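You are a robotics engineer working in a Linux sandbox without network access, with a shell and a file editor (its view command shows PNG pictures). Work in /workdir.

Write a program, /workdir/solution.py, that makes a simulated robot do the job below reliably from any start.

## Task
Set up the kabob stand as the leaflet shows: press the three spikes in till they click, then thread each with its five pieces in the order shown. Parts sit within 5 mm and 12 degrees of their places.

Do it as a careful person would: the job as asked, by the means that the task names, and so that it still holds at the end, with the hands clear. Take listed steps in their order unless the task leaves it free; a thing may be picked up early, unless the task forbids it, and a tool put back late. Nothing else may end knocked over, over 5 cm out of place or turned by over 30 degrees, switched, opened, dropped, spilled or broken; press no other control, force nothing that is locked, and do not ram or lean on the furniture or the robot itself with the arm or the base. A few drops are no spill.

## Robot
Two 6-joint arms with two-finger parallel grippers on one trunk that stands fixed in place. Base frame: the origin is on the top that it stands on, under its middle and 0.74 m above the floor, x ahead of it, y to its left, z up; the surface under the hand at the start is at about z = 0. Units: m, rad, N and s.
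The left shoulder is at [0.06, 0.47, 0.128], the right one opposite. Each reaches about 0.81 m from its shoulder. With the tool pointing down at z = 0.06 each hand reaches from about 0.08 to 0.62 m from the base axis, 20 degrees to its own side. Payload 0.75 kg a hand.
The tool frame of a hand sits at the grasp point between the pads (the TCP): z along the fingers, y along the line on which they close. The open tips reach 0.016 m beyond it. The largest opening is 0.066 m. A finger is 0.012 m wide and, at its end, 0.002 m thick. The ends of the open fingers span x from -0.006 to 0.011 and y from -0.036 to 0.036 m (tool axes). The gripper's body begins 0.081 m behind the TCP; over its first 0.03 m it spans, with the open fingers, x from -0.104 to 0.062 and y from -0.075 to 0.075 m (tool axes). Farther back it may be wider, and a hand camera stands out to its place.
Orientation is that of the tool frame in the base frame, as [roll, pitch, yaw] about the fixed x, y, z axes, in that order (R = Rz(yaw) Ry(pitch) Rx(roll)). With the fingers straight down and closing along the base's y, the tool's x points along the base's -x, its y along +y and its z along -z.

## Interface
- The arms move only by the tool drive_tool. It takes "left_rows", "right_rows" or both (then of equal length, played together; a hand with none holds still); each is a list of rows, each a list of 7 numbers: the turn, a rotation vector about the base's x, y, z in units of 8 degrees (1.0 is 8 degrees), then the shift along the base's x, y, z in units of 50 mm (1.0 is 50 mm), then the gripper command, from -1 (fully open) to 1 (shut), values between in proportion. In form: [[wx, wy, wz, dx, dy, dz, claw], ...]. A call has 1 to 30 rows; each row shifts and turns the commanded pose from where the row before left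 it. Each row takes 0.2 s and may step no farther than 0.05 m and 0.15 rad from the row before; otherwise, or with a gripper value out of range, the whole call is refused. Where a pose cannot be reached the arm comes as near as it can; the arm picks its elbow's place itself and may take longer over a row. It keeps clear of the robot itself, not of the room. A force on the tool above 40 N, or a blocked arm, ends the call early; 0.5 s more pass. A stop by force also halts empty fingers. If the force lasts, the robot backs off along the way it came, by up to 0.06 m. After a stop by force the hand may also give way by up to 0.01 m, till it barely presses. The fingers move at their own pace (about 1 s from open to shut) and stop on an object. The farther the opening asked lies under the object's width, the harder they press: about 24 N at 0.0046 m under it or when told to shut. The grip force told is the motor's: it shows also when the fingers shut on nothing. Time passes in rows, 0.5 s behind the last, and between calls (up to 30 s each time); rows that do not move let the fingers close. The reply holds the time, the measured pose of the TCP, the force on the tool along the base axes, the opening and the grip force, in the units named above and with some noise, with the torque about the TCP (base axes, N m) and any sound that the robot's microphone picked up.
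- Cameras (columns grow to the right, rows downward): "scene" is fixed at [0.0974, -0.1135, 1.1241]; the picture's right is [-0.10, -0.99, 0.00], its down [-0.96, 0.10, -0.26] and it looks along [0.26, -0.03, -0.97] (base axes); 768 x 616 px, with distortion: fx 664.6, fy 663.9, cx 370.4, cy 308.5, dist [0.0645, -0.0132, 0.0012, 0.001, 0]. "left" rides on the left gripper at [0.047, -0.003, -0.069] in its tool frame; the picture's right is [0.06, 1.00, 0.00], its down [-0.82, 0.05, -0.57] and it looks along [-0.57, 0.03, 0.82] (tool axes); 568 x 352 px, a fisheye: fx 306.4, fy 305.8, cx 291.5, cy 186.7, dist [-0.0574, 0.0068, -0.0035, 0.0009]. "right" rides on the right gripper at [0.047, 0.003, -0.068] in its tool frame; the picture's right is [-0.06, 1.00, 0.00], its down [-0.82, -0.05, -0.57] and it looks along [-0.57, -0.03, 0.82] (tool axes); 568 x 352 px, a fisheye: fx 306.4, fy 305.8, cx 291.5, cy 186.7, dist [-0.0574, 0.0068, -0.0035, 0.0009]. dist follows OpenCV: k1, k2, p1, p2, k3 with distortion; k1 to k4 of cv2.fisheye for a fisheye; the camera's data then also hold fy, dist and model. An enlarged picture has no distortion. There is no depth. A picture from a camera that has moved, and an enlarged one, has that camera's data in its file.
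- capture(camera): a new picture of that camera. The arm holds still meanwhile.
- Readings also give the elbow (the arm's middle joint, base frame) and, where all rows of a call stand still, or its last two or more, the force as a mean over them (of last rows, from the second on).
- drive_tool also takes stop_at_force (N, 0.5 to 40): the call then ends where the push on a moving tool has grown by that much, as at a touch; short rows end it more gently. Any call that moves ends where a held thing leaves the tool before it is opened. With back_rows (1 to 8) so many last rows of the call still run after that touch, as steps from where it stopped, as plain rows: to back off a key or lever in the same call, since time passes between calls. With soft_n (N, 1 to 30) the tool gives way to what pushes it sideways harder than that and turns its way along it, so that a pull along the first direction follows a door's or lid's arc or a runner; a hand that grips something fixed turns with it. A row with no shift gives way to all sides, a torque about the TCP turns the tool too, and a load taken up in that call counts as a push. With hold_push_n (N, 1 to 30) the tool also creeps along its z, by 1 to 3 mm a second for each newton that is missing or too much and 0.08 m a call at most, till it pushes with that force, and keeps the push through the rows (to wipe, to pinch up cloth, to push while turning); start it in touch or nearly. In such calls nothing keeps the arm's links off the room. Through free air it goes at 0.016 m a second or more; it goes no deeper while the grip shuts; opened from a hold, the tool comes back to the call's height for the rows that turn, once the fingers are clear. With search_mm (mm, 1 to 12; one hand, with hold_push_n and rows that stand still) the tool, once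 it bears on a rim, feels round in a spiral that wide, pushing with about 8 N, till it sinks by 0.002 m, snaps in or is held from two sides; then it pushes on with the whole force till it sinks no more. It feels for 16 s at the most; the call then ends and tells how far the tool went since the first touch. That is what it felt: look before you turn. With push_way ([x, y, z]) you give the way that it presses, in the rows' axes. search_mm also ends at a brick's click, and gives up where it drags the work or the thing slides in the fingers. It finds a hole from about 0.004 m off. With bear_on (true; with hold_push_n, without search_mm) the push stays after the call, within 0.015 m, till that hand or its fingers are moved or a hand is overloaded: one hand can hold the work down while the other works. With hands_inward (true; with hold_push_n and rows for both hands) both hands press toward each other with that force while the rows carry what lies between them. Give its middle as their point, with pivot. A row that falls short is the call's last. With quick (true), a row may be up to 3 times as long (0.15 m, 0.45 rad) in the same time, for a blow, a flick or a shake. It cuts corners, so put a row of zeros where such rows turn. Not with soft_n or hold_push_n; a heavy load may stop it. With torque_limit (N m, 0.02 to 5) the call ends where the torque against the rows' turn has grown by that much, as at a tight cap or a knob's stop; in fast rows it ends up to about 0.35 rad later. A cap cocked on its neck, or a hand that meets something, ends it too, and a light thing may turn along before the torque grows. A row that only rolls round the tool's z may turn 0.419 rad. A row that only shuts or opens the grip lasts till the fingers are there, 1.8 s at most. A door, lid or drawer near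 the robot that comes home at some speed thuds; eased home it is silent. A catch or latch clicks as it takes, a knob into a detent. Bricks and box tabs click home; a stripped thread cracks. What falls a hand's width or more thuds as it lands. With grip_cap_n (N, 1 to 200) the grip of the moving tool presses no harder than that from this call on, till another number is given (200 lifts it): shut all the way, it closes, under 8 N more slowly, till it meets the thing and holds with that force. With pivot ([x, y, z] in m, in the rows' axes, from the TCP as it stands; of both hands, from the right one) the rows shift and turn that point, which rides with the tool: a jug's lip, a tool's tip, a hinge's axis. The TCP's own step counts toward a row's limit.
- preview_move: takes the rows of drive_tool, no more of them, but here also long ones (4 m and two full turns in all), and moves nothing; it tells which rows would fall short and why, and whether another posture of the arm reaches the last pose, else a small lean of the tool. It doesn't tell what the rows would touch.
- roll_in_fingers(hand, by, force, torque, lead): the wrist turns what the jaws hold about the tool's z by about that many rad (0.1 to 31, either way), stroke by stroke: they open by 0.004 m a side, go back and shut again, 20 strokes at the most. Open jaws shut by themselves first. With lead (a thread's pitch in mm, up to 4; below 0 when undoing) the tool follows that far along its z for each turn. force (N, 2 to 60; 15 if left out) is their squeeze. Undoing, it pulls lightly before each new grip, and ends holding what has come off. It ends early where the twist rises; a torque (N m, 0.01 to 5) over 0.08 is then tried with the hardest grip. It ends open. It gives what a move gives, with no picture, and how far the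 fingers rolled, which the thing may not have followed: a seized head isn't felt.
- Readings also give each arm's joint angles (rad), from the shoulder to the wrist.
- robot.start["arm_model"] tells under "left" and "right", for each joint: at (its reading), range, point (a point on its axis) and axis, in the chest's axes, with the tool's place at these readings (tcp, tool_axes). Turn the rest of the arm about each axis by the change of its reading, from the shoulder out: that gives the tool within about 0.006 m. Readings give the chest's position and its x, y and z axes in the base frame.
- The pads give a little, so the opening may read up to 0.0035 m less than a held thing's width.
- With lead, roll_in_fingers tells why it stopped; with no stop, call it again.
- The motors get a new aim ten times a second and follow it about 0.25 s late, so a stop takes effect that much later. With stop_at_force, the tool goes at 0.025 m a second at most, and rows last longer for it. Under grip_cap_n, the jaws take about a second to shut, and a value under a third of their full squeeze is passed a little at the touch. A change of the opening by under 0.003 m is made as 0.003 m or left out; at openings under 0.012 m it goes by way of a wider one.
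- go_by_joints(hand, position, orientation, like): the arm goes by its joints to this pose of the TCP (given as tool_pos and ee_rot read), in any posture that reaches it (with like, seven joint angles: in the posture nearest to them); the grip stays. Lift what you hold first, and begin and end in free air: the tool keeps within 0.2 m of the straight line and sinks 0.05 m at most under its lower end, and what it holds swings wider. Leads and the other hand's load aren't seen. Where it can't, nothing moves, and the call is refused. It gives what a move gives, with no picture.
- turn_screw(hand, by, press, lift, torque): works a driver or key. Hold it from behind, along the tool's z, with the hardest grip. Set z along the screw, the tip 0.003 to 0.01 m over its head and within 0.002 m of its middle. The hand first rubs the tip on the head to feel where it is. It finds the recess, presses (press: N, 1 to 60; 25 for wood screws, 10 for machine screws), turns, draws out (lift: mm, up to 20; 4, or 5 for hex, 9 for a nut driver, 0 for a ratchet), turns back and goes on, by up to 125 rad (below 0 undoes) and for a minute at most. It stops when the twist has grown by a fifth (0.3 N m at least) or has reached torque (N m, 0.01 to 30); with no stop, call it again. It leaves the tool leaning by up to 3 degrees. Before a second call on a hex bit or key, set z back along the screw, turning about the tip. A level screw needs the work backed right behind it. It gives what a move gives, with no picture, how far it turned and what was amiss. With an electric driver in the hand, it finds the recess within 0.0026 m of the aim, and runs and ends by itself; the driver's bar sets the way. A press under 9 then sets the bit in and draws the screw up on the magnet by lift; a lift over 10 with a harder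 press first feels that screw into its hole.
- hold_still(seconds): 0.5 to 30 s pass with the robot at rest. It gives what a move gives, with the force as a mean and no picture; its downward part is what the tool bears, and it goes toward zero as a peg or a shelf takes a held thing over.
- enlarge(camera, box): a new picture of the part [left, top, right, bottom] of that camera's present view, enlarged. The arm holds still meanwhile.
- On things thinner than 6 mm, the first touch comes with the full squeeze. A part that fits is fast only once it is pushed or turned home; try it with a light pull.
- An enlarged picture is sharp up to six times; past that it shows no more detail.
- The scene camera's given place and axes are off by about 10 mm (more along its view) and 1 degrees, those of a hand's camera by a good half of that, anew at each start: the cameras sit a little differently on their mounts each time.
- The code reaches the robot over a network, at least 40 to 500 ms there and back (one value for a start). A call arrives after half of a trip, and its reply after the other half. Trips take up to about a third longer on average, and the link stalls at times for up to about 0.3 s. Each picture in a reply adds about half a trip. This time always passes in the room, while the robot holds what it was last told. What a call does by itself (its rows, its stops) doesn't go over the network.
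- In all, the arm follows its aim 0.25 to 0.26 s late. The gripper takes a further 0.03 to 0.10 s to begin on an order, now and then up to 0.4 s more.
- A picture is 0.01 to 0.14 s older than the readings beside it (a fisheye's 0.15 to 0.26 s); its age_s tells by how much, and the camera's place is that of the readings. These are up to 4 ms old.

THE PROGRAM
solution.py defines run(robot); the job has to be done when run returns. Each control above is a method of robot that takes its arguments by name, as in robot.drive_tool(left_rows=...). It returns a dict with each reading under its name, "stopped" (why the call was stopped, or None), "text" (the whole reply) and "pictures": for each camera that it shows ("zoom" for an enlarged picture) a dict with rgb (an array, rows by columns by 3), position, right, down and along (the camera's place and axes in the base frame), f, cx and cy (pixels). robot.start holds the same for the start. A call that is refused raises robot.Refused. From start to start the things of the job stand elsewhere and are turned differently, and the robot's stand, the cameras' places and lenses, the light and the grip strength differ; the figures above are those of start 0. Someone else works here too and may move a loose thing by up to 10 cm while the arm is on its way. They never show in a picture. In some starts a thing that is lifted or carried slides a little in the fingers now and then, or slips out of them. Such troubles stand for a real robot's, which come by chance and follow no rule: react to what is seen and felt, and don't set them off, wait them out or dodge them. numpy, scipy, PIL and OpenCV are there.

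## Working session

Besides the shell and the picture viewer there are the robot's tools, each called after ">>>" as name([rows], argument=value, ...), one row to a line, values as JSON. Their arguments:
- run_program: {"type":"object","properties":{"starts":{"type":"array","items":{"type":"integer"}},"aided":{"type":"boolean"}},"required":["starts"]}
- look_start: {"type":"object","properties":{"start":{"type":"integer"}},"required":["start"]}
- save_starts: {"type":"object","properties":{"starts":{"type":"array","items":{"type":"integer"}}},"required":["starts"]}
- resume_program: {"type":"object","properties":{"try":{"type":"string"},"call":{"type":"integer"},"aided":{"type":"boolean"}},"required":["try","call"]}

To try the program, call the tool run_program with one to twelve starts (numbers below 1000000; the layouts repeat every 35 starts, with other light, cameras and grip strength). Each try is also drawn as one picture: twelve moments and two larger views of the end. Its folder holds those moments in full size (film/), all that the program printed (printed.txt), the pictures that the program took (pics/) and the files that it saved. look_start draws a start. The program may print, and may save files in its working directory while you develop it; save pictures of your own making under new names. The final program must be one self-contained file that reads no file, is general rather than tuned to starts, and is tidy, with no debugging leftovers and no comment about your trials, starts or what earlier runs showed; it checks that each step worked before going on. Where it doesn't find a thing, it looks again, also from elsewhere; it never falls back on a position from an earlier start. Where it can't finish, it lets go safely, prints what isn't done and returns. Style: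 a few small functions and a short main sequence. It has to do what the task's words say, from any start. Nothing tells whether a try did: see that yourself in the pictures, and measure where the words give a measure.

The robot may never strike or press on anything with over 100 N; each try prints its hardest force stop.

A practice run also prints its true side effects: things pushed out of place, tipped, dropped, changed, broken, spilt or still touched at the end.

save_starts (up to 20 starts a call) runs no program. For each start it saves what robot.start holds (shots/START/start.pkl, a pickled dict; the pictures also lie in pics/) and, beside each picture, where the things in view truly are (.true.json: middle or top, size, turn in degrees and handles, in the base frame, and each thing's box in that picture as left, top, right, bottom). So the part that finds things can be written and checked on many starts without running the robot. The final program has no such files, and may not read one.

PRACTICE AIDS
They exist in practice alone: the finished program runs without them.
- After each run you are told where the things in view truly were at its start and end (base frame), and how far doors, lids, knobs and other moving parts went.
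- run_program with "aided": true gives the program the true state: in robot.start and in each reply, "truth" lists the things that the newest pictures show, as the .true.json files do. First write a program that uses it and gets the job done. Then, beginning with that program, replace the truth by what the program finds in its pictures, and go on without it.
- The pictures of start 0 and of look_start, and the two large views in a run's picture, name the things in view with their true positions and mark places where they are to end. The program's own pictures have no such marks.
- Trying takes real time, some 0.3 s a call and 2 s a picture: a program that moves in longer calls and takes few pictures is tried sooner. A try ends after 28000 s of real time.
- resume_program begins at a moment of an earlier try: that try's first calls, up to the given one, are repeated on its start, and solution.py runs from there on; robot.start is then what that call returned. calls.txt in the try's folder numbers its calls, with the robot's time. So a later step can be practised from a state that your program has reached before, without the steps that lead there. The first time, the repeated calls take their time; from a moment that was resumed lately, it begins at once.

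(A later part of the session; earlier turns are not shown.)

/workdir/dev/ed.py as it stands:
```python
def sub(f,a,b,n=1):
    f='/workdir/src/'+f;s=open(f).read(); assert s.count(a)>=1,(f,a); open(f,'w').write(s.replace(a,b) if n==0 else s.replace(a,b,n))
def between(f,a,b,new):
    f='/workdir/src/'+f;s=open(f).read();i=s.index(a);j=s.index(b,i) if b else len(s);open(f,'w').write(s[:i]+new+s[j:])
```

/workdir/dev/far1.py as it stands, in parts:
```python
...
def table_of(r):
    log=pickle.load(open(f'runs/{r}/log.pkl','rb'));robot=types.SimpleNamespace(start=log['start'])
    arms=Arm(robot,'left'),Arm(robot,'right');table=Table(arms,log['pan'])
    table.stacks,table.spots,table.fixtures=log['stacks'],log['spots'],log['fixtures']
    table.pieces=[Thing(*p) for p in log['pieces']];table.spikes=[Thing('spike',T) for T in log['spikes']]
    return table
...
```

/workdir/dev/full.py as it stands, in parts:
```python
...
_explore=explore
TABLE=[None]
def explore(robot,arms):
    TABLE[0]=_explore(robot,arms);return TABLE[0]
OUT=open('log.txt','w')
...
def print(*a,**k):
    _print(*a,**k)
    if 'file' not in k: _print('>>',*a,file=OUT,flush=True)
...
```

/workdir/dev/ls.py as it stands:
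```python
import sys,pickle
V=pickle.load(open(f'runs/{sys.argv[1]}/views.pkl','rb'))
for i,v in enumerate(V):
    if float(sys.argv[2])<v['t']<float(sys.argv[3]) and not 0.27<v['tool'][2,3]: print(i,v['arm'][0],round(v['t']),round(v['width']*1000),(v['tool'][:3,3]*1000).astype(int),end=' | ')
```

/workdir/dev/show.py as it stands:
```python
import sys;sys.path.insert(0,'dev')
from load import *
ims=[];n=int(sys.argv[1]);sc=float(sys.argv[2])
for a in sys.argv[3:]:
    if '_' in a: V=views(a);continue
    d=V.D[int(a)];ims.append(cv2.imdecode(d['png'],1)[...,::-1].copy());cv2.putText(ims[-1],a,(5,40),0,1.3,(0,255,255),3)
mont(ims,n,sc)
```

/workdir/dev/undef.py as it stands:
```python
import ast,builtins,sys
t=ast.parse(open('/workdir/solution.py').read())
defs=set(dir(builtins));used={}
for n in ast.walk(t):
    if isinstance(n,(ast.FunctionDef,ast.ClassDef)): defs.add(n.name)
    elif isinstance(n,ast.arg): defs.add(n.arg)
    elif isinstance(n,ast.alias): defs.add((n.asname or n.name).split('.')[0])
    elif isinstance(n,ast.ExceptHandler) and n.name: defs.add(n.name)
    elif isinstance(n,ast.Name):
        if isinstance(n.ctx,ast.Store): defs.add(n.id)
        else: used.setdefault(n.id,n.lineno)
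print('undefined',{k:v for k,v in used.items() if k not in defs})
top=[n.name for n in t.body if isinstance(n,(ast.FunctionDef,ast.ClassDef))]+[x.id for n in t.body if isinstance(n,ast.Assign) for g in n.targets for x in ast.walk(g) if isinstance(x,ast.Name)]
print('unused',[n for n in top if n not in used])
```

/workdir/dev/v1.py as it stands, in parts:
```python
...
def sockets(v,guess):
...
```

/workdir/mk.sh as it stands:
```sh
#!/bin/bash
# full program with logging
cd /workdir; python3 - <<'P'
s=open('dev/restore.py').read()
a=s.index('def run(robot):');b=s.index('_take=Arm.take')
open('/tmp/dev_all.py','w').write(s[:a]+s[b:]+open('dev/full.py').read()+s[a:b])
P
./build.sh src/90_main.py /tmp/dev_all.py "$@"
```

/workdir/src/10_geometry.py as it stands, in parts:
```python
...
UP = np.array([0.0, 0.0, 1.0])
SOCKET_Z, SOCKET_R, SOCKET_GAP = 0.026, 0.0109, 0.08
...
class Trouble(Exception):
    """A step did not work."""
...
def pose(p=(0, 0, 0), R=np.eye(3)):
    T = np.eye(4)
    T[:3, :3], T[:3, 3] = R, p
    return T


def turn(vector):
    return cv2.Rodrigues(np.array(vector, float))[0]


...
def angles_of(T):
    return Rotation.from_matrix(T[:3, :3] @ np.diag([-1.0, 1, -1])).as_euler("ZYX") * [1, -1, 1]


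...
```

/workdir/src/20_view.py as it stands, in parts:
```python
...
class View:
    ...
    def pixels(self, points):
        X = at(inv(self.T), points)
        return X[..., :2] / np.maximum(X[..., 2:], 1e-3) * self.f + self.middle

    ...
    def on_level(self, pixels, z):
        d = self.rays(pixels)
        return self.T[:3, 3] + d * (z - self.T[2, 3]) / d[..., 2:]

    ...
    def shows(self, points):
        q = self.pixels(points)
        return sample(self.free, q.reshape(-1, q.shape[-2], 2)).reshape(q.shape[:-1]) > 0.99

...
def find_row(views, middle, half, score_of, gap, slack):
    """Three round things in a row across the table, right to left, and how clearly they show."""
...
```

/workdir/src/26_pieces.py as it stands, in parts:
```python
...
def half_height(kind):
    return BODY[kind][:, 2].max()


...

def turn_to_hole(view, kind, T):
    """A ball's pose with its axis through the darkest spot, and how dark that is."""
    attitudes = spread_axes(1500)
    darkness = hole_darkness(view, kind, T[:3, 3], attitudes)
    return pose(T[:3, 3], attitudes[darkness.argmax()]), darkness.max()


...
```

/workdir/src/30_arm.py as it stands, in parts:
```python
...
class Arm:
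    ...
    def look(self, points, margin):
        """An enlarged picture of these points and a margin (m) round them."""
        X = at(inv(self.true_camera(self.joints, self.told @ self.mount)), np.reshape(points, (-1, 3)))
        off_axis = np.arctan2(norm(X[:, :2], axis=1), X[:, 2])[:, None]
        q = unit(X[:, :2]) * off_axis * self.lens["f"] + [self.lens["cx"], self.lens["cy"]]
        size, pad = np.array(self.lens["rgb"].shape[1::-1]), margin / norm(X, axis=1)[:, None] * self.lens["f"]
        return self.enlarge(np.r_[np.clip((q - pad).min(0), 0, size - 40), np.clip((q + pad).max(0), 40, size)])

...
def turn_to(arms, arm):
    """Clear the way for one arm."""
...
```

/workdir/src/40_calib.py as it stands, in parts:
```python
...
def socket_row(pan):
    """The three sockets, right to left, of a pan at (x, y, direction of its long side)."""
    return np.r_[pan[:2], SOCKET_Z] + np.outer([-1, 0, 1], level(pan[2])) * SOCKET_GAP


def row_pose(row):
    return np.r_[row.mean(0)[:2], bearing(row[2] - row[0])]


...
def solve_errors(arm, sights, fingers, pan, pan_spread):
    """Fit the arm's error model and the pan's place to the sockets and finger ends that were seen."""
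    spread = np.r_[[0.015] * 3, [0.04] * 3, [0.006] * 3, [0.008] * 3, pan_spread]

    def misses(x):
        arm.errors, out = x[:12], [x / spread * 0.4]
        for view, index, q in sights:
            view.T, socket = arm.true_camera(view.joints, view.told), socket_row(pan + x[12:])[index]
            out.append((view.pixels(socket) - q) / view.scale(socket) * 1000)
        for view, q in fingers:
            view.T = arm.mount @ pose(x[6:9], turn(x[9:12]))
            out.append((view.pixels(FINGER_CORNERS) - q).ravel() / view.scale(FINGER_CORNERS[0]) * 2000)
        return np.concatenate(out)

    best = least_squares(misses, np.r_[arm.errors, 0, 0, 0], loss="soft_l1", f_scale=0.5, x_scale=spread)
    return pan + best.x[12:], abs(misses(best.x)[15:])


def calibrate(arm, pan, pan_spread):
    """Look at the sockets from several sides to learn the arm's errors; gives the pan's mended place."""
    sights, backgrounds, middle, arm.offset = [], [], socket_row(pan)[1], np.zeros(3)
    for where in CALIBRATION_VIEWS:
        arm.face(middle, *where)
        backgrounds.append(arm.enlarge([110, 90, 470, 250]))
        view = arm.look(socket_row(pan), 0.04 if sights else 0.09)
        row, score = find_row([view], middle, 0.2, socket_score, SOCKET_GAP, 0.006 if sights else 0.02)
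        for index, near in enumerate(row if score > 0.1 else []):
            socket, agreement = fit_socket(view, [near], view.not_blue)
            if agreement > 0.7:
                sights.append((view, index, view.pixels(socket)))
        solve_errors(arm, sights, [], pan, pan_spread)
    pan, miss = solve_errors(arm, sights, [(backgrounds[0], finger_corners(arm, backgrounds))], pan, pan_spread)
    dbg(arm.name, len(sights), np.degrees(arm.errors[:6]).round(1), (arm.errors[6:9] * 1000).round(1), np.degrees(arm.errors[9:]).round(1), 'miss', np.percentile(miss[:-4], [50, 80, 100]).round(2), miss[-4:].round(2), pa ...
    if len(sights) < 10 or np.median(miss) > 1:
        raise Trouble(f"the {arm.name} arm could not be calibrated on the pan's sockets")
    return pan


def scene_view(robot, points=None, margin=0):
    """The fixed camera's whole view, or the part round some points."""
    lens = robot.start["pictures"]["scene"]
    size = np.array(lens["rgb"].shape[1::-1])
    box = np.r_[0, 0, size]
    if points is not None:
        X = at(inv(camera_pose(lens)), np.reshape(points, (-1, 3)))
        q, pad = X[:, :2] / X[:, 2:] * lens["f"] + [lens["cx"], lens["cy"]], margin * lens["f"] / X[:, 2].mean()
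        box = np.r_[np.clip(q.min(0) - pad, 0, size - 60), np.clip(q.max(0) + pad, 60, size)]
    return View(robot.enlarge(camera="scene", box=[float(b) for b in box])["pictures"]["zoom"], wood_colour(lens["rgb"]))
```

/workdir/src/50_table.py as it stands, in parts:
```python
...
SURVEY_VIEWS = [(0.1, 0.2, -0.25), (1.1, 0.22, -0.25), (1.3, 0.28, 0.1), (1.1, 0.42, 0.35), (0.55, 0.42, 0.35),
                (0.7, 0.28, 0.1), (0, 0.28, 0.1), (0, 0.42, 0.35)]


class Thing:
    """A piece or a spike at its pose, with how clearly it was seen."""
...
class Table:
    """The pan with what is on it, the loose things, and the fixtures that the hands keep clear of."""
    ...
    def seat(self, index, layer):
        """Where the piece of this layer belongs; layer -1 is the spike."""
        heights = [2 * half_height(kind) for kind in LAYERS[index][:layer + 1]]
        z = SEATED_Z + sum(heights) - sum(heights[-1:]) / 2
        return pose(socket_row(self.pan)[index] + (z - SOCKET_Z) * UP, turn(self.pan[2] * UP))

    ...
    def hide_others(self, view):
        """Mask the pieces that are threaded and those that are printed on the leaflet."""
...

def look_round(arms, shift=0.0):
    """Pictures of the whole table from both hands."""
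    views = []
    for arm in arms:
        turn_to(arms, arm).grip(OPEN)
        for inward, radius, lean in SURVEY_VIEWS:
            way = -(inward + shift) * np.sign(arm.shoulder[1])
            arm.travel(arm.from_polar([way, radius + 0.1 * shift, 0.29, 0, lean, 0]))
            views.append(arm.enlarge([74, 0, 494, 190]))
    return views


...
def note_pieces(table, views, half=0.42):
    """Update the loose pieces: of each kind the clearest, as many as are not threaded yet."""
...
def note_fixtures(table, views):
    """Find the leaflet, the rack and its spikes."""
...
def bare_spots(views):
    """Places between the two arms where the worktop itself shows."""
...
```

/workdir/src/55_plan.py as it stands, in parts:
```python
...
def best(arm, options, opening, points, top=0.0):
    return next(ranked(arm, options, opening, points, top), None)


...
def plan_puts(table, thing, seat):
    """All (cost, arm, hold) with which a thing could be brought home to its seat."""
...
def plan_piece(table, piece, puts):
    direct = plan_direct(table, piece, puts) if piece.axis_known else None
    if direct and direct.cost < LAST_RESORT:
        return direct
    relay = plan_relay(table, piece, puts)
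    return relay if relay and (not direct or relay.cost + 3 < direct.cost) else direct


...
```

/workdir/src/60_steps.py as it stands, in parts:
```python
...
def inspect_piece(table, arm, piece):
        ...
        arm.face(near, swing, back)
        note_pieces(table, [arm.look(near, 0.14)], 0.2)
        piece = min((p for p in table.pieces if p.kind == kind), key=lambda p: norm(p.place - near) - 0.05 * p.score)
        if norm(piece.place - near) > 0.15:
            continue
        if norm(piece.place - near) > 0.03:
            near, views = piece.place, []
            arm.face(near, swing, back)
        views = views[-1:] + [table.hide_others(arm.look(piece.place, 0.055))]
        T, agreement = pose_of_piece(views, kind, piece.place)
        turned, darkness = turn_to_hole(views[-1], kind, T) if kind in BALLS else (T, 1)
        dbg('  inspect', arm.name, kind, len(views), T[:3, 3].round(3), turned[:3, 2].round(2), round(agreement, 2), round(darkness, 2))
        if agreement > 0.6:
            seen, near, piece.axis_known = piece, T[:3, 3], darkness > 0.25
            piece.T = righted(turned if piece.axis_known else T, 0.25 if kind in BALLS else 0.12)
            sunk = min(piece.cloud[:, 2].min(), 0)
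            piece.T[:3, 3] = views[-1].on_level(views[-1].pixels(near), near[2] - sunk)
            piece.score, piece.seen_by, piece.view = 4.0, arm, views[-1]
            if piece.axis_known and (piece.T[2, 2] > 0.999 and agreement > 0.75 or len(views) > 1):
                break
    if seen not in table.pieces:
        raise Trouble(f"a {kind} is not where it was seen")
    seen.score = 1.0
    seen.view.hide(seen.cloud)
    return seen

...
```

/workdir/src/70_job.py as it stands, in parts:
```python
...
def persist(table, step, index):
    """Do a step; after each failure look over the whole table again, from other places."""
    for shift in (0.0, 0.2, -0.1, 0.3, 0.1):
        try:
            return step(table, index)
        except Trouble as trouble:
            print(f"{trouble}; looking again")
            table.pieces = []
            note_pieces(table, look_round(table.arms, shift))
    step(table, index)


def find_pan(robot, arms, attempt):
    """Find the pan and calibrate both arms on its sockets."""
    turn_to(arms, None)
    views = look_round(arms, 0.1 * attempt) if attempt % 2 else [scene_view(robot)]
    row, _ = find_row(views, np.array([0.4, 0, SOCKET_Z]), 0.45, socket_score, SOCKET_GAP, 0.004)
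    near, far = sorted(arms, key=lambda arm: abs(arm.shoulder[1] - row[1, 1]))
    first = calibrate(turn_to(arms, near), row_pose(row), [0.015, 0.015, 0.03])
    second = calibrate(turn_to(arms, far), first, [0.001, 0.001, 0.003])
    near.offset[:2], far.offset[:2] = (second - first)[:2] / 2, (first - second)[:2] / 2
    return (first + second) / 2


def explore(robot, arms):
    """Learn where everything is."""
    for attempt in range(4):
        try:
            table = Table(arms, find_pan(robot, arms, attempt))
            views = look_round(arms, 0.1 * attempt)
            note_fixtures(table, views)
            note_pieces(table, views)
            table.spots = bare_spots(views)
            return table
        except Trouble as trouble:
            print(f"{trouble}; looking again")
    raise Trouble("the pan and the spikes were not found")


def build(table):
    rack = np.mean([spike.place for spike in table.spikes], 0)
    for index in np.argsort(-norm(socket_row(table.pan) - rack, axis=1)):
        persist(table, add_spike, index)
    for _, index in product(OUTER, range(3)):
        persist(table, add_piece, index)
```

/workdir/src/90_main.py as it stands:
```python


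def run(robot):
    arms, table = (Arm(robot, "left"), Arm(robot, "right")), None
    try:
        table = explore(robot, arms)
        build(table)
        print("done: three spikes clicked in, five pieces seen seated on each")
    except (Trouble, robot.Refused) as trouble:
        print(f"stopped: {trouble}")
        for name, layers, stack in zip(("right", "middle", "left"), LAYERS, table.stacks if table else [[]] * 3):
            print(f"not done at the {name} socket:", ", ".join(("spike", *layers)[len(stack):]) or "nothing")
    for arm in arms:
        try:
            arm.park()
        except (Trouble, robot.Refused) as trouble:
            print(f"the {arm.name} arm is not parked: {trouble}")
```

```bash
cd /workdir && python3 - <<'P'
import sys; sys.path.insert(0,'dev')
from ed import *
between('40_calib.py','\n\ndef scene_view',None,'')
between('40_calib.py','    best = least_squares','def calibrate','''    best = least_squares(misses, np.r_[arm.errors, 0, 0, 0], loss="soft_l1", f_scale=0.5, x_scale=spread)
    if abs(best.x / spread)[:12].max() > 6:
        raise Trouble(f"what the {arm.name} hand sees does not fit the pan's sockets")
    return pan + best.x[12:], abs(misses(best.x)[15:])


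''')
sub('40_calib.py','''sights, backgrounds, middle, arm.offset = [], [], socket_row(pan)[1], np.zeros(3)''','''sights, backgrounds, middle = [], [], socket_row(pan)[1]''')
sub('40_calib.py','''SOCKET_GAP, 0.006 if sights else 0.02)''','''SOCKET_GAP, 0.006)''')
between('70_job.py','def find_pan','def build','''def find_pan(arms, shift):
    """Find the pan and calibrate both arms on its sockets."""
    row, _ = max((find_row([view], np.array([0.4, 0, SOCKET_Z]), 0.45, socket_score, SOCKET_GAP, 0.006)
                  for view in look_round(arms, shift)), key=agreement_of)
    near, far = sorted(arms, key=lambda arm: abs(arm.shoulder[1] - row[1, 1]))
    first = calibrate(turn_to(arms, near), row_pose(row), [0.025, 0.025, 0.05])
    second = calibrate(turn_to(arms, far), first, [0.001, 0.001, 0.003])
    near.offset[:2], far.offset[:2] = (second - first)[:2] / 2, (first - second)[:2] / 2
    return (first + second) / 2


def explore(arms):
    """Learn where everything is."""
    for shift in SURVEY_SHIFTS:
        try:
            table = Table(arms, find_pan(arms, shift))
            views = look_round(arms, shift)
            note_fixtures(table, views)
            note_pieces(table, views)
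            table.spots = bare_spots(views)
            return table
        except Trouble as trouble:
            print(f"{trouble}; looking again")
            for arm in arms:
                arm.errors, arm.offset = np.zeros(12), np.zeros(3)
    raise Trouble("the pan and the spikes were not found")


''')
sub('70_job.py','for shift in (0.0, 0.2, -0.1, 0.3, 0.1):','for shift in SURVEY_SHIFTS:')
sub('50_table.py','''(0.7, 0.28, 0.1), (0, 0.28, 0.1), (0, 0.42, 0.35)]
''','''(0.7, 0.28, 0.1), (0, 0.28, 0.1), (0, 0.42, 0.35)]
SURVEY_SHIFTS = (0.0, 0.2, -0.1, 0.3, 0.1)  # each further look round is from other places
''')
sub('50_table.py','def look_round(arms, shift=0.0):','def look_round(arms, shift):')
sub('90_main.py','explore(robot, arms)','explore(arms)')
s=open('dev/full.py').read().replace('def explore(robot,arms):','def explore(arms):').replace('_explore(robot,arms)','_explore(arms)');open('dev/full.py','w').write(s)
P
./mk.sh; python3 dev/undef.py; grep -n "^17[0-9][0-9]\.\| 17[0-2][0-9]\." runs/038_start1151/calls.txt | head -30 | cut -c1-100 | tail -12
```

```text
undefined {}
unused ['st', 'restore_table']
1367:1367 1715.3 s drive_tool
1368:1368 1716.5 s hold_still
1369:1369 1716.7 s enlarge
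1370:1370 1721.1 s drive_tool
1371:1371 1722.2 s hold_still
1372:1372 1722.4 s enlarge
1373:1373 1724.2 s drive_tool
1374:1374 1725.4 s hold_still
1375:1375 1725.6 s enlarge
1376:1376 1727.4 s drive_tool
1377:1377 1728.6 s hold_still
1378:1378 1728.7 s enlarge
```

```bash
cd /workdir && python3 dev/ls.py 038_start1151 1770 1830; python3 dev/show.py 3 0.8 038_start1151 217 218 220 221 222 219
```

```text
217 r 1793 66 [ 304 -190  239] | 218 r 1794 66 [ 304 -190  239] | 219 r 1799 66 [ 151 -184  252] | 220 r 1801 66 [ 151 -184  252] | 221 r 1808 66 [ 289 -348  250] | 222 r 1809 66 [ 289 -348  249] | 
```

View /tmp/m.png

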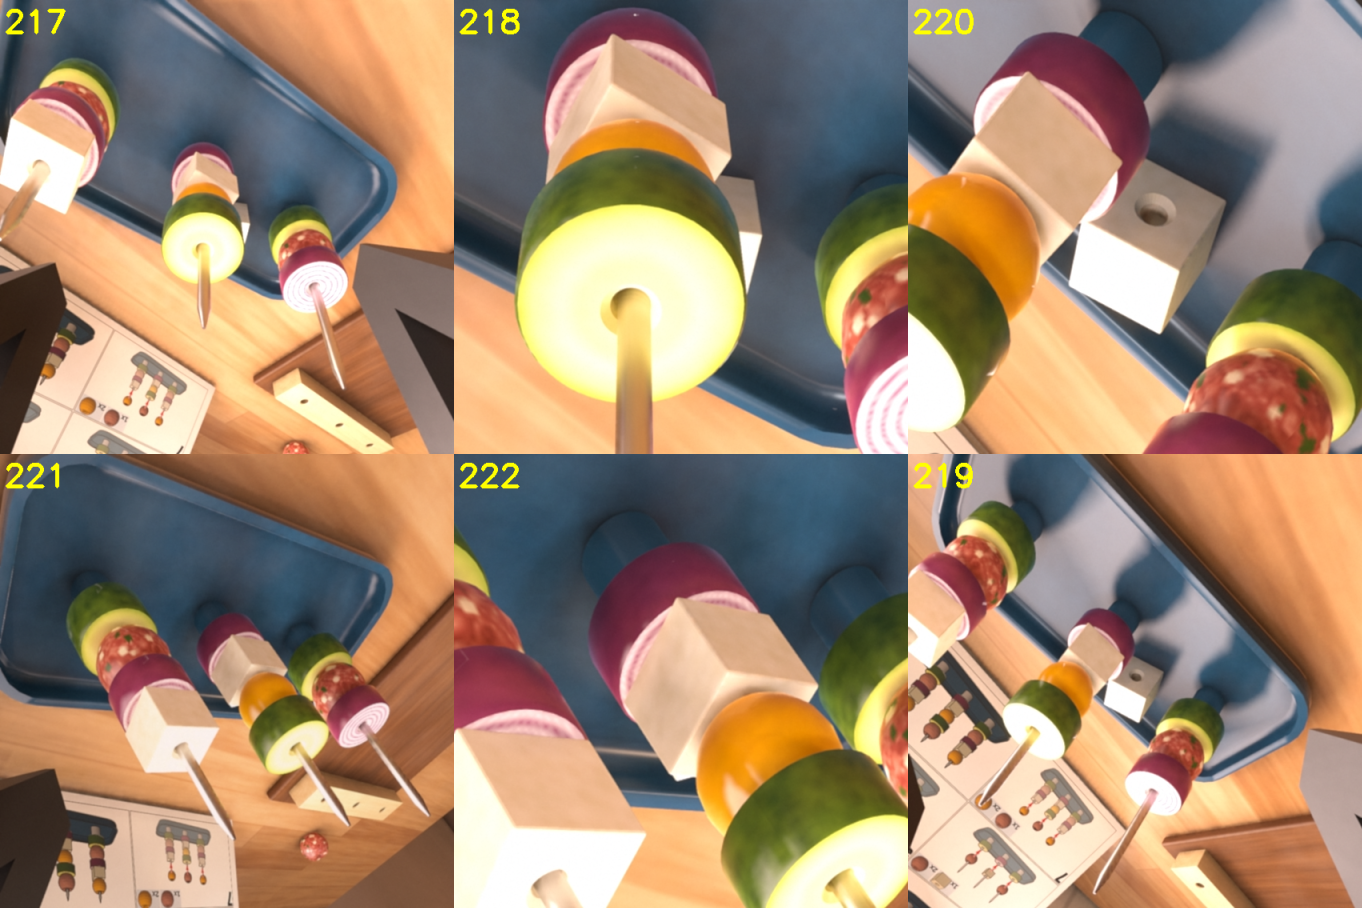

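```bash
cd /workdir && cat > dev/inpan.py <<'P'
import sys;sys.path.insert(0,'dev')
from far1 import *
t=table_of('038_start1151');print(t.pan,[len(s) for s in t.stacks])
P=pose([*t.pan[:2],0],turn((t.pan[2]-np.pi/2)*UP))
kind=sys.argv[1]
t.pieces=[];puts=plan_puts(t,Thing(kind,pose()),t.seat(2,3))
for dx in (-.04,-.025,0,.025,.04):
    s=''
    for dy in (0,.02,.04,.08,.11):
        if min(np.hypot(dx,dy),np.hypot(dx,dy-.08))<.028: s+='      .   ';continue
        p=Thing(kind,P@pose([dx,dy,half_height(kind)+.006]));t.pieces=[p];pl=plan_piece(t,p,puts)
        s+=f' {"-" if not pl else pl.arm.name[0]+"DR"[not pl.direct]+str(np.degrees(angles_of(pl.tool)[:2]).astype(int).tolist()).replace(" ","")}'.rjust(14)
    print(dx,s,flush=True)
P
time python3 dev/inpan.py paneer; time python3 dev/inpan.py tomato
```

```text
[ 0.349 -0.15   1.831] [5, 5, 4]
-0.04              -             -     rD[14,20]  rR[-165,-28]             -
-0.025       .                -             -      .                -
0       .         .                -      .                -
0.025       .                -             -      .                -
0.04              -             -    rR[14,-14]             -             -
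[ 0.349 -0.15   1.831] [5, 5, 4]
-0.04              -             -     rD[14,20]             -     rD[14,25]
-0.025       .                -             -      .                -
0       .         .                -      .                -
0.025       .                -             -      .                -
0.04              -             -    rR[14,-14]             -   rR[-165,11]
real	0m2.845s
user	0m2.878s
sys	0m0.083s

real	0m11.463s
user	0m11.570s
sys	0m0.080s
```

```bash
cd /workdir && for r in 027_start18 031_start1106 031_start1114 038_start1146; do echo == $r; grep -n -i "left the\|leaves\|slip\|thud\|fell" runs/$r/drives.txt | cut -c1-60,150-330 | head -4; grep -B5 -A6 "left its place\|stopped on its way" runs/$r/log.txt | grep "PIECE\|>>\|inspect" | cut -c1-110; done
```

```text
== 027_start18
363:529.3 l [301.8 108.3 173.8] lead [ 0.8 -1.8 -6.7] [0.5 0pped in row 1 (left hand): the held thing left the tool; the commanded pose is now the measured one heard: thud stopped in row 1 (left hand): the held thing left the tool; the comma
364:530.2 l [301.4 108.9 173.1] lead [ 0.4 -0.6  0.7] [-0.2 2] stopped in row 1 (left hand): the held thing left the tool; the commanded pose is now the measured one stopped in row 1 (left hand): the held thing left the tool; the commanded p
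515:709.6 l [302.  106.5 102.4] lead [-1.4 -1.  -7.6] [-0.  topped in row 2 (left hand): the held thing left the tool; the commanded pose is now the measured one stopped in row 2 (left hand): the held thing left the tool; the commanded pose 
572:789.5 r [300.9 -65.3 184. ] lead [-1.4 -0.  -7.6] [-0.5 opped in row 1 (right hand): the held thing left the tool; the commanded pose is now the measured one stopped in row 1 (right hand): the held thing left the tool; the commanded pose
>> the zucchini has left its place in the hand
  inspect left meatball [0.463 0.172 0.018] [-0.05 -0.    1.  ] 0.84 0.72
PIECE 1 0 meatball left [-90.  40.   0.] direct 544.3
>> the meatball has moved
  inspect left meatball [0.373 0.196 0.02 ] [-0.05 -0.    1.  ] 0.87 1.4
>> the onion has left its place in the hand
  inspect right tomato [ 0.53  -0.301  0.017] [-0.06  0.11  0.99] 1.0 0.45
PIECE 2 1 tomato right [20. 34. -0.] direct 805.8
== 031_start1106
335:686.4 r [ 366.7 -208.6   62.9] lead [0] [0] [ 0.3  0.2 -and): the held thing left the tool; the commanded pose is now the measured one
760:1378.1 r [ 396.4 -139.7   93.5] lead [0] [0] [-0.1  0.6  hand): the held thing left the tool; the commanded pose is now the measured one
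  inspect right zucchini 1 [ 0.365 -0.208  0.013] [0.02 0.02 1.  ] 0.96 1
PIECE 0 0 zucchini right [79. 40.  0.] direct 664.2
>> the zucchini has left its place in the hand
  inspect right zucchini 1 [ 0.363 -0.207  0.013] [0.01 0.02 1.  ] 0.95 1
PIECE 0 0 zucchini right [99. 34. -0.] direct 706.3
PIECE 2 0 onion right [83. 34.  0.] direct 1356.4
>> the onion has left its place in the hand
  inspect right onion 1 [ 0.399 -0.139  0.011] [-0.02  0.04  1.  ] 0.95 1
PIECE 2 0 onion right [101.  34.   0.] direct 1417.5
== 031_start1114
875:1230.5 r [ 490.8 -409.9  256.1] lead [0] [0] [ 1.1  0.   hand): the held thing left the tool; the commanded pose is now the measured one heard: thud
  inspect right zucchini 1 [ 0.487 -0.414  0.013] [0.02 0.01 1.  ] 0.98 1
PIECE 3 1 zucchini right [-44.  25.  -0.] direct 1208.4
>> the right arm was stopped on its way: stopped in row 6 (right hand): the held thing left the tool; the comm
  inspect right zucchini 1 [ 0.484 -0.411  0.013] [0.03 0.01 1.  ] 0.98 1
PIECE 3 1 zucchini right [64. 20. -0.] direct 1268.9
== 038_start1146
771:1383.1 r [ 503.2 -332.5   56.2] lead [0] [0] [ 1.2 -0.5 hand): the held thing left the tool; the commanded pose is now the measured one
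  inspect right onion 1 [ 0.504 -0.329  0.006] [0.01 0.01 1.  ] 0.87 1
PIECE 2 2 onion right [71. 20.  0.] direct 1360.2
>> the onion has left its place in the hand
  inspect right onion 1 [ 0.505 -0.329  0.007] [-0.04 -0.06  1.  ] 0.75 1
PIECE 2 2 onion right [88. 25.  0.] direct 1404.3
```

```bash
cd /workdir && python3 - <<'P'
import sys; sys.path.insert(0,'dev')
from ed import *
sub('60_steps.py','''        views = views[-1:] + [table.hide_others(arm.look(piece.place, 0.055))]
''','''        view = table.hide_others(arm.look(piece.place, 0.055))
        if view.shows(piece.cloud).mean() < 0.5:
            continue
        views = views[-1:] + [view]
''')
sub('60_steps.py','turn_to_hole(views[-1], kind, T)','turn_to_hole(view, kind, T)')
sub('60_steps.py','views[-1].on_level(views[-1].pixels(near), near[2] - sunk)','view.on_level(view.pixels(near), near[2] - sunk)')
sub('60_steps.py','4.0, arm, views[-1]','4.0, arm, view')
P
./mk.sh; python3 dev/undef.py
```

```text
undefined {}
unused ['st', 'restore_table']
```

>>> run_program(starts=[1186,1194,1183,1153,1173,1160])

```text
start 1186: the program ran to its end; ended at 2125 s after 1532 calls; force stops 1, the hardest at 42 N; side effects: none; picture: runs/039_start1186/film.png
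truly, at the start (base frame, m): iron drip pan middle [0.351, -0.147, 0.013], turned -76.0 degrees; zucchini wheel middle [0.434, -0.439, 0.014], turned -100.0 degrees; beef meatball middle [0.539, 0.23, 0.016], turned -43.0 degrees; red onion wheel middle [0.276, -0.434, 0.013], turned 13.0 degrees; paneer cube middle [0.199, -0.014, 0.013], turned -147.0 degrees; yellow tomato middle [0.189, -0.238, 0.015], turned 35.0 degrees; red onion wheel middle [0.332, -0.506, 0.013], turned -91.0 degrees; paneer cube middle [0.167, 0.298, 0.015], turned -137.0 degrees; yellow tomato middle [0.18, -0.393, 0.015], turned -62.0 degrees; zucchini wheel middle [0.54, -0.594, 0.01], turned 64.0 degrees; beef meatball middle [0.358, 0.173, 0.028], turned -86.0 degrees; zucchini wheel middle [0.4, -0.576, 0.014], turned -169.0 degrees; beef meatball middle [0.259, 0.243, 0.028], turned -66.0 degrees; red onion wheel middle [0.394, -0.496, 0.013], turned -98.0 degrees; paneer cube middle [0.27, 0.139, 0.025], turned -72.0 degrees; yellow tomato middle [0.283, -0.585, 0.019], turned -115.0 degrees
truly, at the end (base frame, m): iron drip pan middle [0.35, -0.145, 0.013], turned -76.0 degrees; zucchini wheel middle [0.331, -0.067, 0.039], turned -52.0 degrees; beef meatball middle [0.35, -0.145, 0.136], turned -58.0 degrees; red onion wheel middle [0.331, -0.067, 0.09], turned 98.0 degrees; paneer cube middle [0.37, -0.223, 0.111], turned -166.0 degrees; yellow tomato middle [0.351, -0.145, 0.085], turned -68.0 degrees; red onion wheel middle [0.37, -0.222, 0.09], turned -12.0 degrees; paneer cube middle [0.331, -0.068, 0.111], turned -165.0 degrees; yellow tomato middle [0.331, -0.067, 0.138], turned -49.0 degrees; zucchini wheel middle [0.37, -0.222, 0.039], turned 176.0 degrees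; beef meatball middle [0.37, -0.222, 0.065], turned -83.0 degrees; zucchini wheel middle [0.35, -0.145, 0.11], turned -38.0 degrees; beef meatball middle [0.331, -0.066, 0.065], turned -32.0 degrees; red onion wheel middle [0.351, -0.145, 0.038], turned -98.0 degrees; paneer cube middle [0.35, -0.144, 0.058], turned -165.0 degrees; yellow tomato middle [0.369, -0.222, 0.138], turned -40.0 degrees
the fingers met something beside the tomato
done: three spikes clicked in, five pieces seen seated on each

start 1194: the program ran to its end; ended at 1453 s after 776 calls; force stops 0; side effects: none; picture: runs/039_start1194/film.png
truly, at the start (base frame, m): iron drip pan middle [0.311, -0.196, 0.013], turned -88.0 degrees; zucchini wheel middle [0.438, -0.413, 0.014], turned -97.0 degrees; beef meatball middle [0.46, 0.033, 0.016], turned -151.0 degrees; red onion wheel middle [0.281, -0.449, 0.013], turned 173.0 degrees; paneer cube middle [0.226, 0.299, 0.018], turned 60.0 degrees; yellow tomato middle [0.097, -0.237, 0.015], turned 37.0 degrees; red onion wheel middle [0.34, -0.485, 0.013], turned -88.0 degrees; paneer cube middle [0.179, 0.223, 0.019], turned 23.0 degrees; yellow tomato middle [0.218, -0.451, 0.019], turned 63.0 degrees; zucchini wheel middle [0.54, -0.529, 0.01], turned 51.0 degrees; beef meatball middle [0.368, 0.167, 0.028], turned -87.0 degrees; zucchini wheel middle [0.442, -0.234, 0.01], turned -79.0 degrees; beef meatball middle [0.177, 0.166, 0.016], turned -49.0 degrees; red onion wheel middle [0.148, -0.587, 0.009], turned 45.0 degrees; paneer cube middle [0.169, -0.218, 0.013], turned 146.0 degrees; yellow tomato middle [0.465, -0.659, 0.015], turned 86.0 degrees
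truly, at the end (base frame, m): iron drip pan middle [0.311, -0.196, 0.013], turned -88.0 degrees; zucchini wheel middle [0.438, -0.413, 0.014], turned -97.0 degrees; beef meatball middle [0.46, 0.033, 0.016], turned -151.0 degrees; red onion wheel middle [0.281, -0.449, 0.013], turned 173.0 degrees; paneer cube middle [0.226, 0.299, 0.018], turned 60.0 degrees; yellow tomato middle [0.097, -0.237, 0.015], turned 37.0 degrees; red onion wheel middle [0.34, -0.485, 0.013], turned -88.0 degrees; paneer cube middle [0.179, 0.223, 0.019], turned 23.0 degrees; yellow tomato middle [0.218, -0.451, 0.019], turned 63.0 degrees; zucchini wheel middle [0.54, -0.529, 0.01], turned 51.0 degrees; beef meatball middle [0.368, 0.167, 0.028], turned -87.0 degrees; zucchini wheel middle [0.442, -0.234, 0.01], turned -79.0 degrees; beef meatball middle [0.177, 0.166, 0.016], turned -49.0 degrees; red onion wheel middle [0.148, -0.587, 0.009], turned 45.0 degrees; paneer cube middle [0.169, -0.218, 0.013], turned 146.0 degrees; yellow tomato middle [0.465, -0.659, 0.015], turned 86.0 degrees
a spike is lost; looking again
a spike is lost; looking again
a spike is lost; looking again
a spike is lost; looking again
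a spike is lost; looking again
stopped: a spike is lost
not done at the right socket: spike, zucchini, meatball, onion, paneer, tomato
not done at the middle socket: spike, onion, paneer, tomato, zucchini, meatball
not done at the left socket: spike, zucchini, meatball, onion, paneer, tomato

start 1183: the program ran to its end; ended at 2140 s after 1418 calls; force stops 0; side effects: none; picture: runs/039_start1183/film.png
truly, at the start (base frame, m): iron drip pan middle [0.363, 0.211, 0.013], turned -95.0 degrees; zucchini wheel middle [0.488, -0.063, 0.014], turned -97.0 degrees; beef meatball middle [0.26, 0.646, 0.028], turned 139.0 degrees; red onion wheel middle [0.183, 0.091, 0.009], turned 19.0 degrees; paneer cube middle [0.348, 0.534, 0.025], turned 132.0 degrees; yellow tomato middle [0.196, -0.058, 0.015], turned 137.0 degrees; red onion wheel middle [0.39, -0.135, 0.013], turned -88.0 degrees; paneer cube middle [0.248, 0.307, 0.013], turned 136.0 degrees; yellow tomato middle [0.387, -0.286, 0.015], turned -48.0 degrees; zucchini wheel middle [0.563, -0.12, 0.01], turned -9.0 degrees; beef meatball middle [0.409, 0.531, 0.028], turned -90.0 degrees; zucchini wheel middle [0.32, 0.034, 0.01], turned -99.0 degrees; beef meatball middle [0.491, 0.151, 0.016], turned 52.0 degrees; red onion wheel middle [0.134, -0.231, 0.009], turned -117.0 degrees; paneer cube middle [0.269, 0.508, 0.025], turned 16.0 degrees; yellow tomato middle [0.341, -0.207, 0.019], turned -83.0 degrees
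truly, at the end (base frame, m): iron drip pan middle [0.363, 0.211, 0.013], turned -95.0 degrees; zucchini wheel middle [0.355, 0.13, 0.039], turned -82.0 degrees; beef meatball middle [0.37, 0.291, 0.065], turned 70.0 degrees; red onion wheel middle [0.37, 0.29, 0.09], turned 77.0 degrees; paneer cube middle [0.37, 0.29, 0.111], turned 85.0 degrees; yellow tomato middle [0.37, 0.29, 0.138], turned -163.0 degrees; red onion wheel middle [0.363, 0.211, 0.038], turned -28.0 degrees; paneer cube middle [0.355, 0.131, 0.111], turned 175.0 degrees; yellow tomato middle [0.355, 0.13, 0.138], turned -73.0 degrees; zucchini wheel middle [0.37, 0.291, 0.039], turned 68.0 degrees; beef meatball middle [0.363, 0.211, 0.136], turned -113.0 degrees; zucchini wheel middle [0.363, 0.211, 0.11], turned -88.0 degrees; beef meatball middle [0.356, 0.131, 0.065], turned 105.0 degrees; red onion wheel middle [0.356, 0.13, 0.09], turned -28.0 degrees; paneer cube middle [0.363, 0.211, 0.058], turned -95.0 degrees; yellow tomato middle [0.363, 0.21, 0.085], turned -19.0 degrees
the paneer has moved
done: three spikes clicked in, five pieces seen seated on each

start 1153: the program ran to its end; ended at 2265 s after 1471 calls; force stops 0; side effects: none; picture: runs/039_start1153/film.png
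truly, at the start (base frame, m): iron drip pan middle [0.366, 0.102, 0.013], turned -94.0 degrees; zucchini wheel middle [0.485, -0.157, 0.014], turned -97.0 degrees; beef meatball middle [0.486, 0.239, 0.016], turned -112.0 degrees; red onion wheel middle [0.194, 0.023, 0.009], turned -120.0 degrees; paneer cube middle [0.589, 0.51, 0.013], turned 143.0 degrees; yellow tomato middle [0.287, -0.377, 0.015], turned 113.0 degrees; red onion wheel middle [0.387, -0.229, 0.013], turned -88.0 degrees; paneer cube middle [0.384, 0.312, 0.025], turned -176.0 degrees; yellow tomato middle [0.503, -0.42, 0.015], turned 139.0 degrees; zucchini wheel middle [0.495, 0.087, 0.01], turned 0.0 degrees; beef meatball middle [0.42, 0.395, 0.028], turned -88.0 degrees; zucchini wheel middle [0.613, -0.235, 0.01], turned 11.0 degrees; beef meatball middle [0.261, 0.306, 0.028], turned -32.0 degrees; red onion wheel middle [0.406, -0.408, 0.009], turned -137.0 degrees; paneer cube middle [0.291, 0.55, 0.013], turned 94.0 degrees; yellow tomato middle [0.276, -0.241, 0.019], turned 24.0 degrees
truly, at the end (base frame, m): iron drip pan middle [0.366, 0.102, 0.013], turned -94.0 degrees; zucchini wheel middle [0.365, 0.102, 0.11], turned -91.0 degrees; beef meatball middle [0.36, 0.022, 0.065], turned -27.0 degrees; red onion wheel middle [0.366, 0.102, 0.038], turned -74.0 degrees; paneer cube middle [0.365, 0.102, 0.058], turned 87.0 degrees; yellow tomato middle [0.37, 0.182, 0.138], turned 153.0 degrees; red onion wheel middle [0.371, 0.182, 0.09], turned -66.0 degrees; paneer cube middle [0.36, 0.023, 0.111], turned -94.0 degrees; yellow tomato middle [0.36, 0.022, 0.138], turned -124.0 degrees; zucchini wheel middle [0.371, 0.182, 0.039], turned 40.0 degrees; beef meatball middle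 [0.371, 0.181, 0.065], turned -128.0 degrees; zucchini wheel middle [0.36, 0.022, 0.039], turned 57.0 degrees; beef meatball middle [0.366, 0.102, 0.136], turned -31.0 degrees; red onion wheel middle [0.361, 0.023, 0.09], turned -56.0 degrees; paneer cube middle [0.37, 0.182, 0.111], turned 86.0 degrees; yellow tomato middle [0.366, 0.103, 0.085], turned 150.0 degrees
done: three spikes clicked in, five pieces seen seated on each

start 1173: the program ran to its end; ended at 1751 s after 1469 calls; force stops 0; side effects: none; picture: runs/039_start1173/film.png
truly, at the start (base frame, m): iron drip pan middle [0.306, 0.018, 0.013], turned -92.0 degrees; zucchini wheel middle [0.438, -0.213, 0.014], turned -97.0 degrees; beef meatball middle [0.548, 0.317, 0.016], turned -65.0 degrees; red onion wheel middle [0.348, -0.213, 0.013], turned -97.0 degrees; paneer cube middle [0.338, 0.227, 0.018], turned 121.0 degrees; yellow tomato middle [0.137, -0.061, 0.015], turned -29.0 degrees; red onion wheel middle [0.34, -0.285, 0.013], turned -88.0 degrees; paneer cube middle [0.543, 0.38, 0.013], turned 48.0 degrees; yellow tomato middle [0.106, -0.343, 0.015], turned 44.0 degrees; zucchini wheel middle [0.418, -0.319, 0.014], turned -103.0 degrees; beef meatball middle [0.335, 0.363, 0.028], turned -92.0 degrees; zucchini wheel middle [0.451, -0.109, 0.01], turned 92.0 degrees; beef meatball middle [0.459, 0.172, 0.016], turned -82.0 degrees; red onion wheel middle [0.223, -0.297, 0.013], turned 57.0 degrees; paneer cube middle [0.463, 0.119, 0.013], turned -11.0 degrees; yellow tomato middle [0.526, -0.299, 0.015], turned -72.0 degrees
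truly, at the end (base frame, m): iron drip pan middle [0.306, 0.018, 0.013], turned -92.0 degrees; zucchini wheel middle [0.306, 0.017, 0.11], turned -99.0 degrees; beef meatball middle [0.306, 0.018, 0.136], turned -104.0 degrees; red onion wheel middle [0.308, 0.098, 0.09], turned -89.0 degrees; paneer cube middle [0.306, 0.018, 0.058], turned 178.0 degrees; yellow tomato middle [0.308, 0.098, 0.138], turned -46.0 degrees; red onion wheel middle [0.306, 0.017, 0.038], turned -173.0 degrees; paneer cube middle [0.308, 0.098, 0.111], turned -1.0 degrees; yellow tomato middle [0.304, -0.063, 0.138], turned 14.0 degrees; zucchini wheel middle [0.304, -0.062, 0.039], turned -133.0 degrees; beef meatball middle [0.309, 0.097, 0.065], turned -54.0 degrees; zucchini wheel middle [0.308, 0.097, 0.039], turned -144.0 degrees; beef meatball middle [0.303, -0.063, 0.065], turned -91.0 degrees; red onion wheel middle [0.304, -0.062, 0.09], turned 128.0 degrees; paneer cube middle [0.304, -0.063, 0.111], turned -91.0 degrees; yellow tomato middle [0.306, 0.018, 0.085], turned -100.0 degrees
a paneer is not where it was seen; looking again
done: three spikes clicked in, five pieces seen seated on each

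start 1160: the program ran to its end; ended at 2529 s after 1612 calls; force stops 0; side effects: none; picture: runs/039_start1160/film.png
truly, at the start (base frame, m): iron drip pan middle [0.314, -0.066, 0.013], turned -92.0 degrees; zucchini wheel middle [0.438, -0.313, 0.014], turned -97.0 degrees; beef meatball middle [0.398, 0.107, 0.016], turned 75.0 degrees; red onion wheel middle [0.149, -0.114, 0.009], turned 50.0 degrees; paneer cube middle [0.537, 0.245, 0.013], turned 61.0 degrees; yellow tomato middle [0.444, -0.54, 0.015], turned -176.0 degrees; red onion wheel middle [0.34, -0.385, 0.013], turned -88.0 degrees; paneer cube middle [0.206, 0.196, 0.025], turned 60.0 degrees; yellow tomato middle [0.608, -0.414, 0.015], turned 148.0 degrees; zucchini wheel middle [0.441, -0.151, 0.01], turned -82.0 degrees; beef meatball middle [0.37, 0.245, 0.028], turned -88.0 degrees; zucchini wheel middle [0.257, -0.35, 0.014], turned -72.0 degrees; beef meatball middle [0.129, 0.343, 0.017], turned -9.0 degrees; red onion wheel middle [0.286, -0.456, 0.013], turned -50.0 degrees; paneer cube middle [0.338, 0.314, 0.025], turned 91.0 degrees; yellow tomato middle [0.182, -0.236, 0.015], turned 96.0 degrees
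truly, at the end (base frame, m): iron drip pan middle [0.314, -0.066, 0.013], turned -92.0 degrees; zucchini wheel middle [0.314, -0.066, 0.11], turned -63.0 degrees; beef meatball middle [0.31, -0.145, 0.065], turned -21.0 degrees; red onion wheel middle [0.316, 0.015, 0.09], turned 94.0 degrees; paneer cube middle [0.311, -0.146, 0.111], turned -2.0 degrees; yellow tomato middle [0.31, -0.145, 0.138], turned -45.0 degrees; red onion wheel middle [0.313, -0.066, 0.038], turned -142.0 degrees; paneer cube middle [0.313, -0.065, 0.058], turned -3.0 degrees; yellow tomato middle [0.313, -0.065, 0.085], turned 103.0 degrees; zucchini wheel middle [0.317, 0.014, 0.039], turned -172.0 degrees; beef meatball middle [0.317, 0.015, 0.065], turned -85.0 degrees; zucchini wheel middle [0.31, -0.145, 0.039], turned -124.0 degrees; beef meatball middle [0.314, -0.066, 0.136], turned 20.0 degrees; red onion wheel middle [0.31, -0.146, 0.09], turned -65.0 degrees; paneer cube middle [0.316, 0.015, 0.111], turned 88.0 degrees; yellow tomato middle [0.316, 0.014, 0.138], turned 61.0 degrees
the zucchini has moved
done: three spikes clicked in, five pieces seen seated on each
```

```bash
cd /workdir && head -22 runs/039_start1194/log.txt | cut -c1-170; echo; grep -n "stopped in" runs/039_start1186/drives.txt | cut -c1-260; python3 - <<'P'
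import pickle,numpy as np
l=pickle.load(open('runs/039_start1194/log.pkl','rb'));print([T[:3,3].round(3) for T in l['spikes']])
P
python3 dev/ls.py 039_start1194 250 420
```

```text
right 23 [-0.1  0.4 -0.6 -0.7  2.7 -1.3] [ 1.3 -2.   1.5] [ 0.4 -0.1 -0. ] miss [0.1  0.17 0.41] [0.08 0.02 0.14 0.05] [ 0.3071 -0.1984  1.587 ]
left 21 [ 0.1  0.1 -0.3  0.7  0.  -6.2] [-0.2  8.1  1. ] [-0.  -0.4 -0.1] miss [0.2  0.39 1.12] [0.21 0.24 0.   0.24] [ 0.307  -0.2001  1.5922]
  inspect spike left [-0.0024  0.0205 -0.0116] [0.003 0.005 1.   ] 0.14
  inspect spike left [-0.0059 -0.0055 -0.0103] [0.005 0.002 1.   ] 0.16
  inspect spike left [-0.0055  0.0096 -0.0145] [0.002 0.006 1.   ] 0.16
  from three sides [0.691 0.358 0.023] [-0.048  0.005  0.999] 0.15
  guess [0.692 0.35  0.044] [ 0.42 -0.03  0.91] 0.13
  inspect spike left [-0.002   0.014  -0.0124] [ 0.428 -0.012  0.903] 0.21
  inspect spike left [-0.003   0.0007 -0.0126] [ 0.437 -0.01   0.899] 0.2
  inspect spike left [-0.0044 -0.0026 -0.0153] [ 0.466 -0.014  0.885] 0.25
  from three sides [0.693 0.342 0.028] [0.43  0.029 0.902] 0.22
  guess [0.704 0.445 0.016] [ 0.98  0.18 -0.01] 0.13
  inspect spike left [-0.0019 -0.0098 -0.002 ] [ 0.985  0.175 -0.004] 0.15
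  inspect spike left [-0.0029 -0.0066 -0.0032] [0.985 0.173 0.001] 0.16
  inspect spike left [-0.0021 -0.0038 -0.005 ] [ 0.983  0.184 -0.001] 0.16
  from three sides [0.703 0.446 0.012] [0.985 0.167 0.033] 0.16
  guess [0.689 0.417 0.018] [ 0.83  0.56 -0.01] 0.1
  inspect spike left [0.001  0.0047 0.0035] [ 0.825  0.565 -0.013] 0.15
  inspect spike left [0.0021 0.0072 0.0008] [ 0.828  0.561 -0.006] 0.13
  inspect spike left [ 0.0007 -0.0034 -0.0008] [ 0.828  0.561 -0.004] 0.16
  from three sides [0.691 0.417 0.019] [ 0.838  0.544 -0.044] 0.14
  guess [0.79  0.459 0.021] [ 0.01 -1.   -0.01] 0.18

180:400.2 r [ 371.8 -240.    61.3] lead [0] [0] [0.29 1.82 8.32] 0.0043 32.8 [0.429, 0.031, 0.0, 2.299, 0.995, 0.49, -1.517] stopped in row 5 (right hand): it sank and bears again, or is held from two sides; the commanded pose is now the measured one the right
195:418.4 r [ 378.6 -237.2   46.5] lead [0] [0] [-0.3  0.1  1.2] 0.0043 33.2 [0.429, 0.091, 0.0, 2.286, 1.075, 0.466, -1.607] stopped in row 2 (right hand): the force on the tool passed its limit at 42 N (the readings are from after the stop); the commanded po
215:455.3 r [ 369.8 -220.    54.8] lead [0] [0] [ 0.05 -0.08  8.14] 0.0046 33.0 [0.415, 0.143, 0.0, 2.166, 0.932, 0.703, -1.751] stopped in row 5 (right hand): it sank and bears again, or is held from two sides; the commanded pose is now the measured one the r
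[array([0.698, 0.215, 0.036]), array([0.698, 0.273, 0.036]), array([0.694, 0.349, 0.036])]
64 l 309 66 [447 393 246] | 65 l 315 66 [459 533 243] | 66 l 323 66 [404 262 245] | 67 l 329 66 [510 381 244] | 68 l 334 66 [509 566 245] | 69 l 342 66 [443 213 238] | 70 l 367 66 [448 396 248] | 71 l 372 66 [456 536 246] | 72 l 381 66 [405 262 243] | 73 l 387 66 [463 455 245] | 74 l 392 66 [438 593 251] | 75 l 400 66 [432 317 243] | 76 l 406 66 [461 438 245] | 77 l 412 66 [443 572 247] | 78 l 420 66 [424 298 245] | 
```

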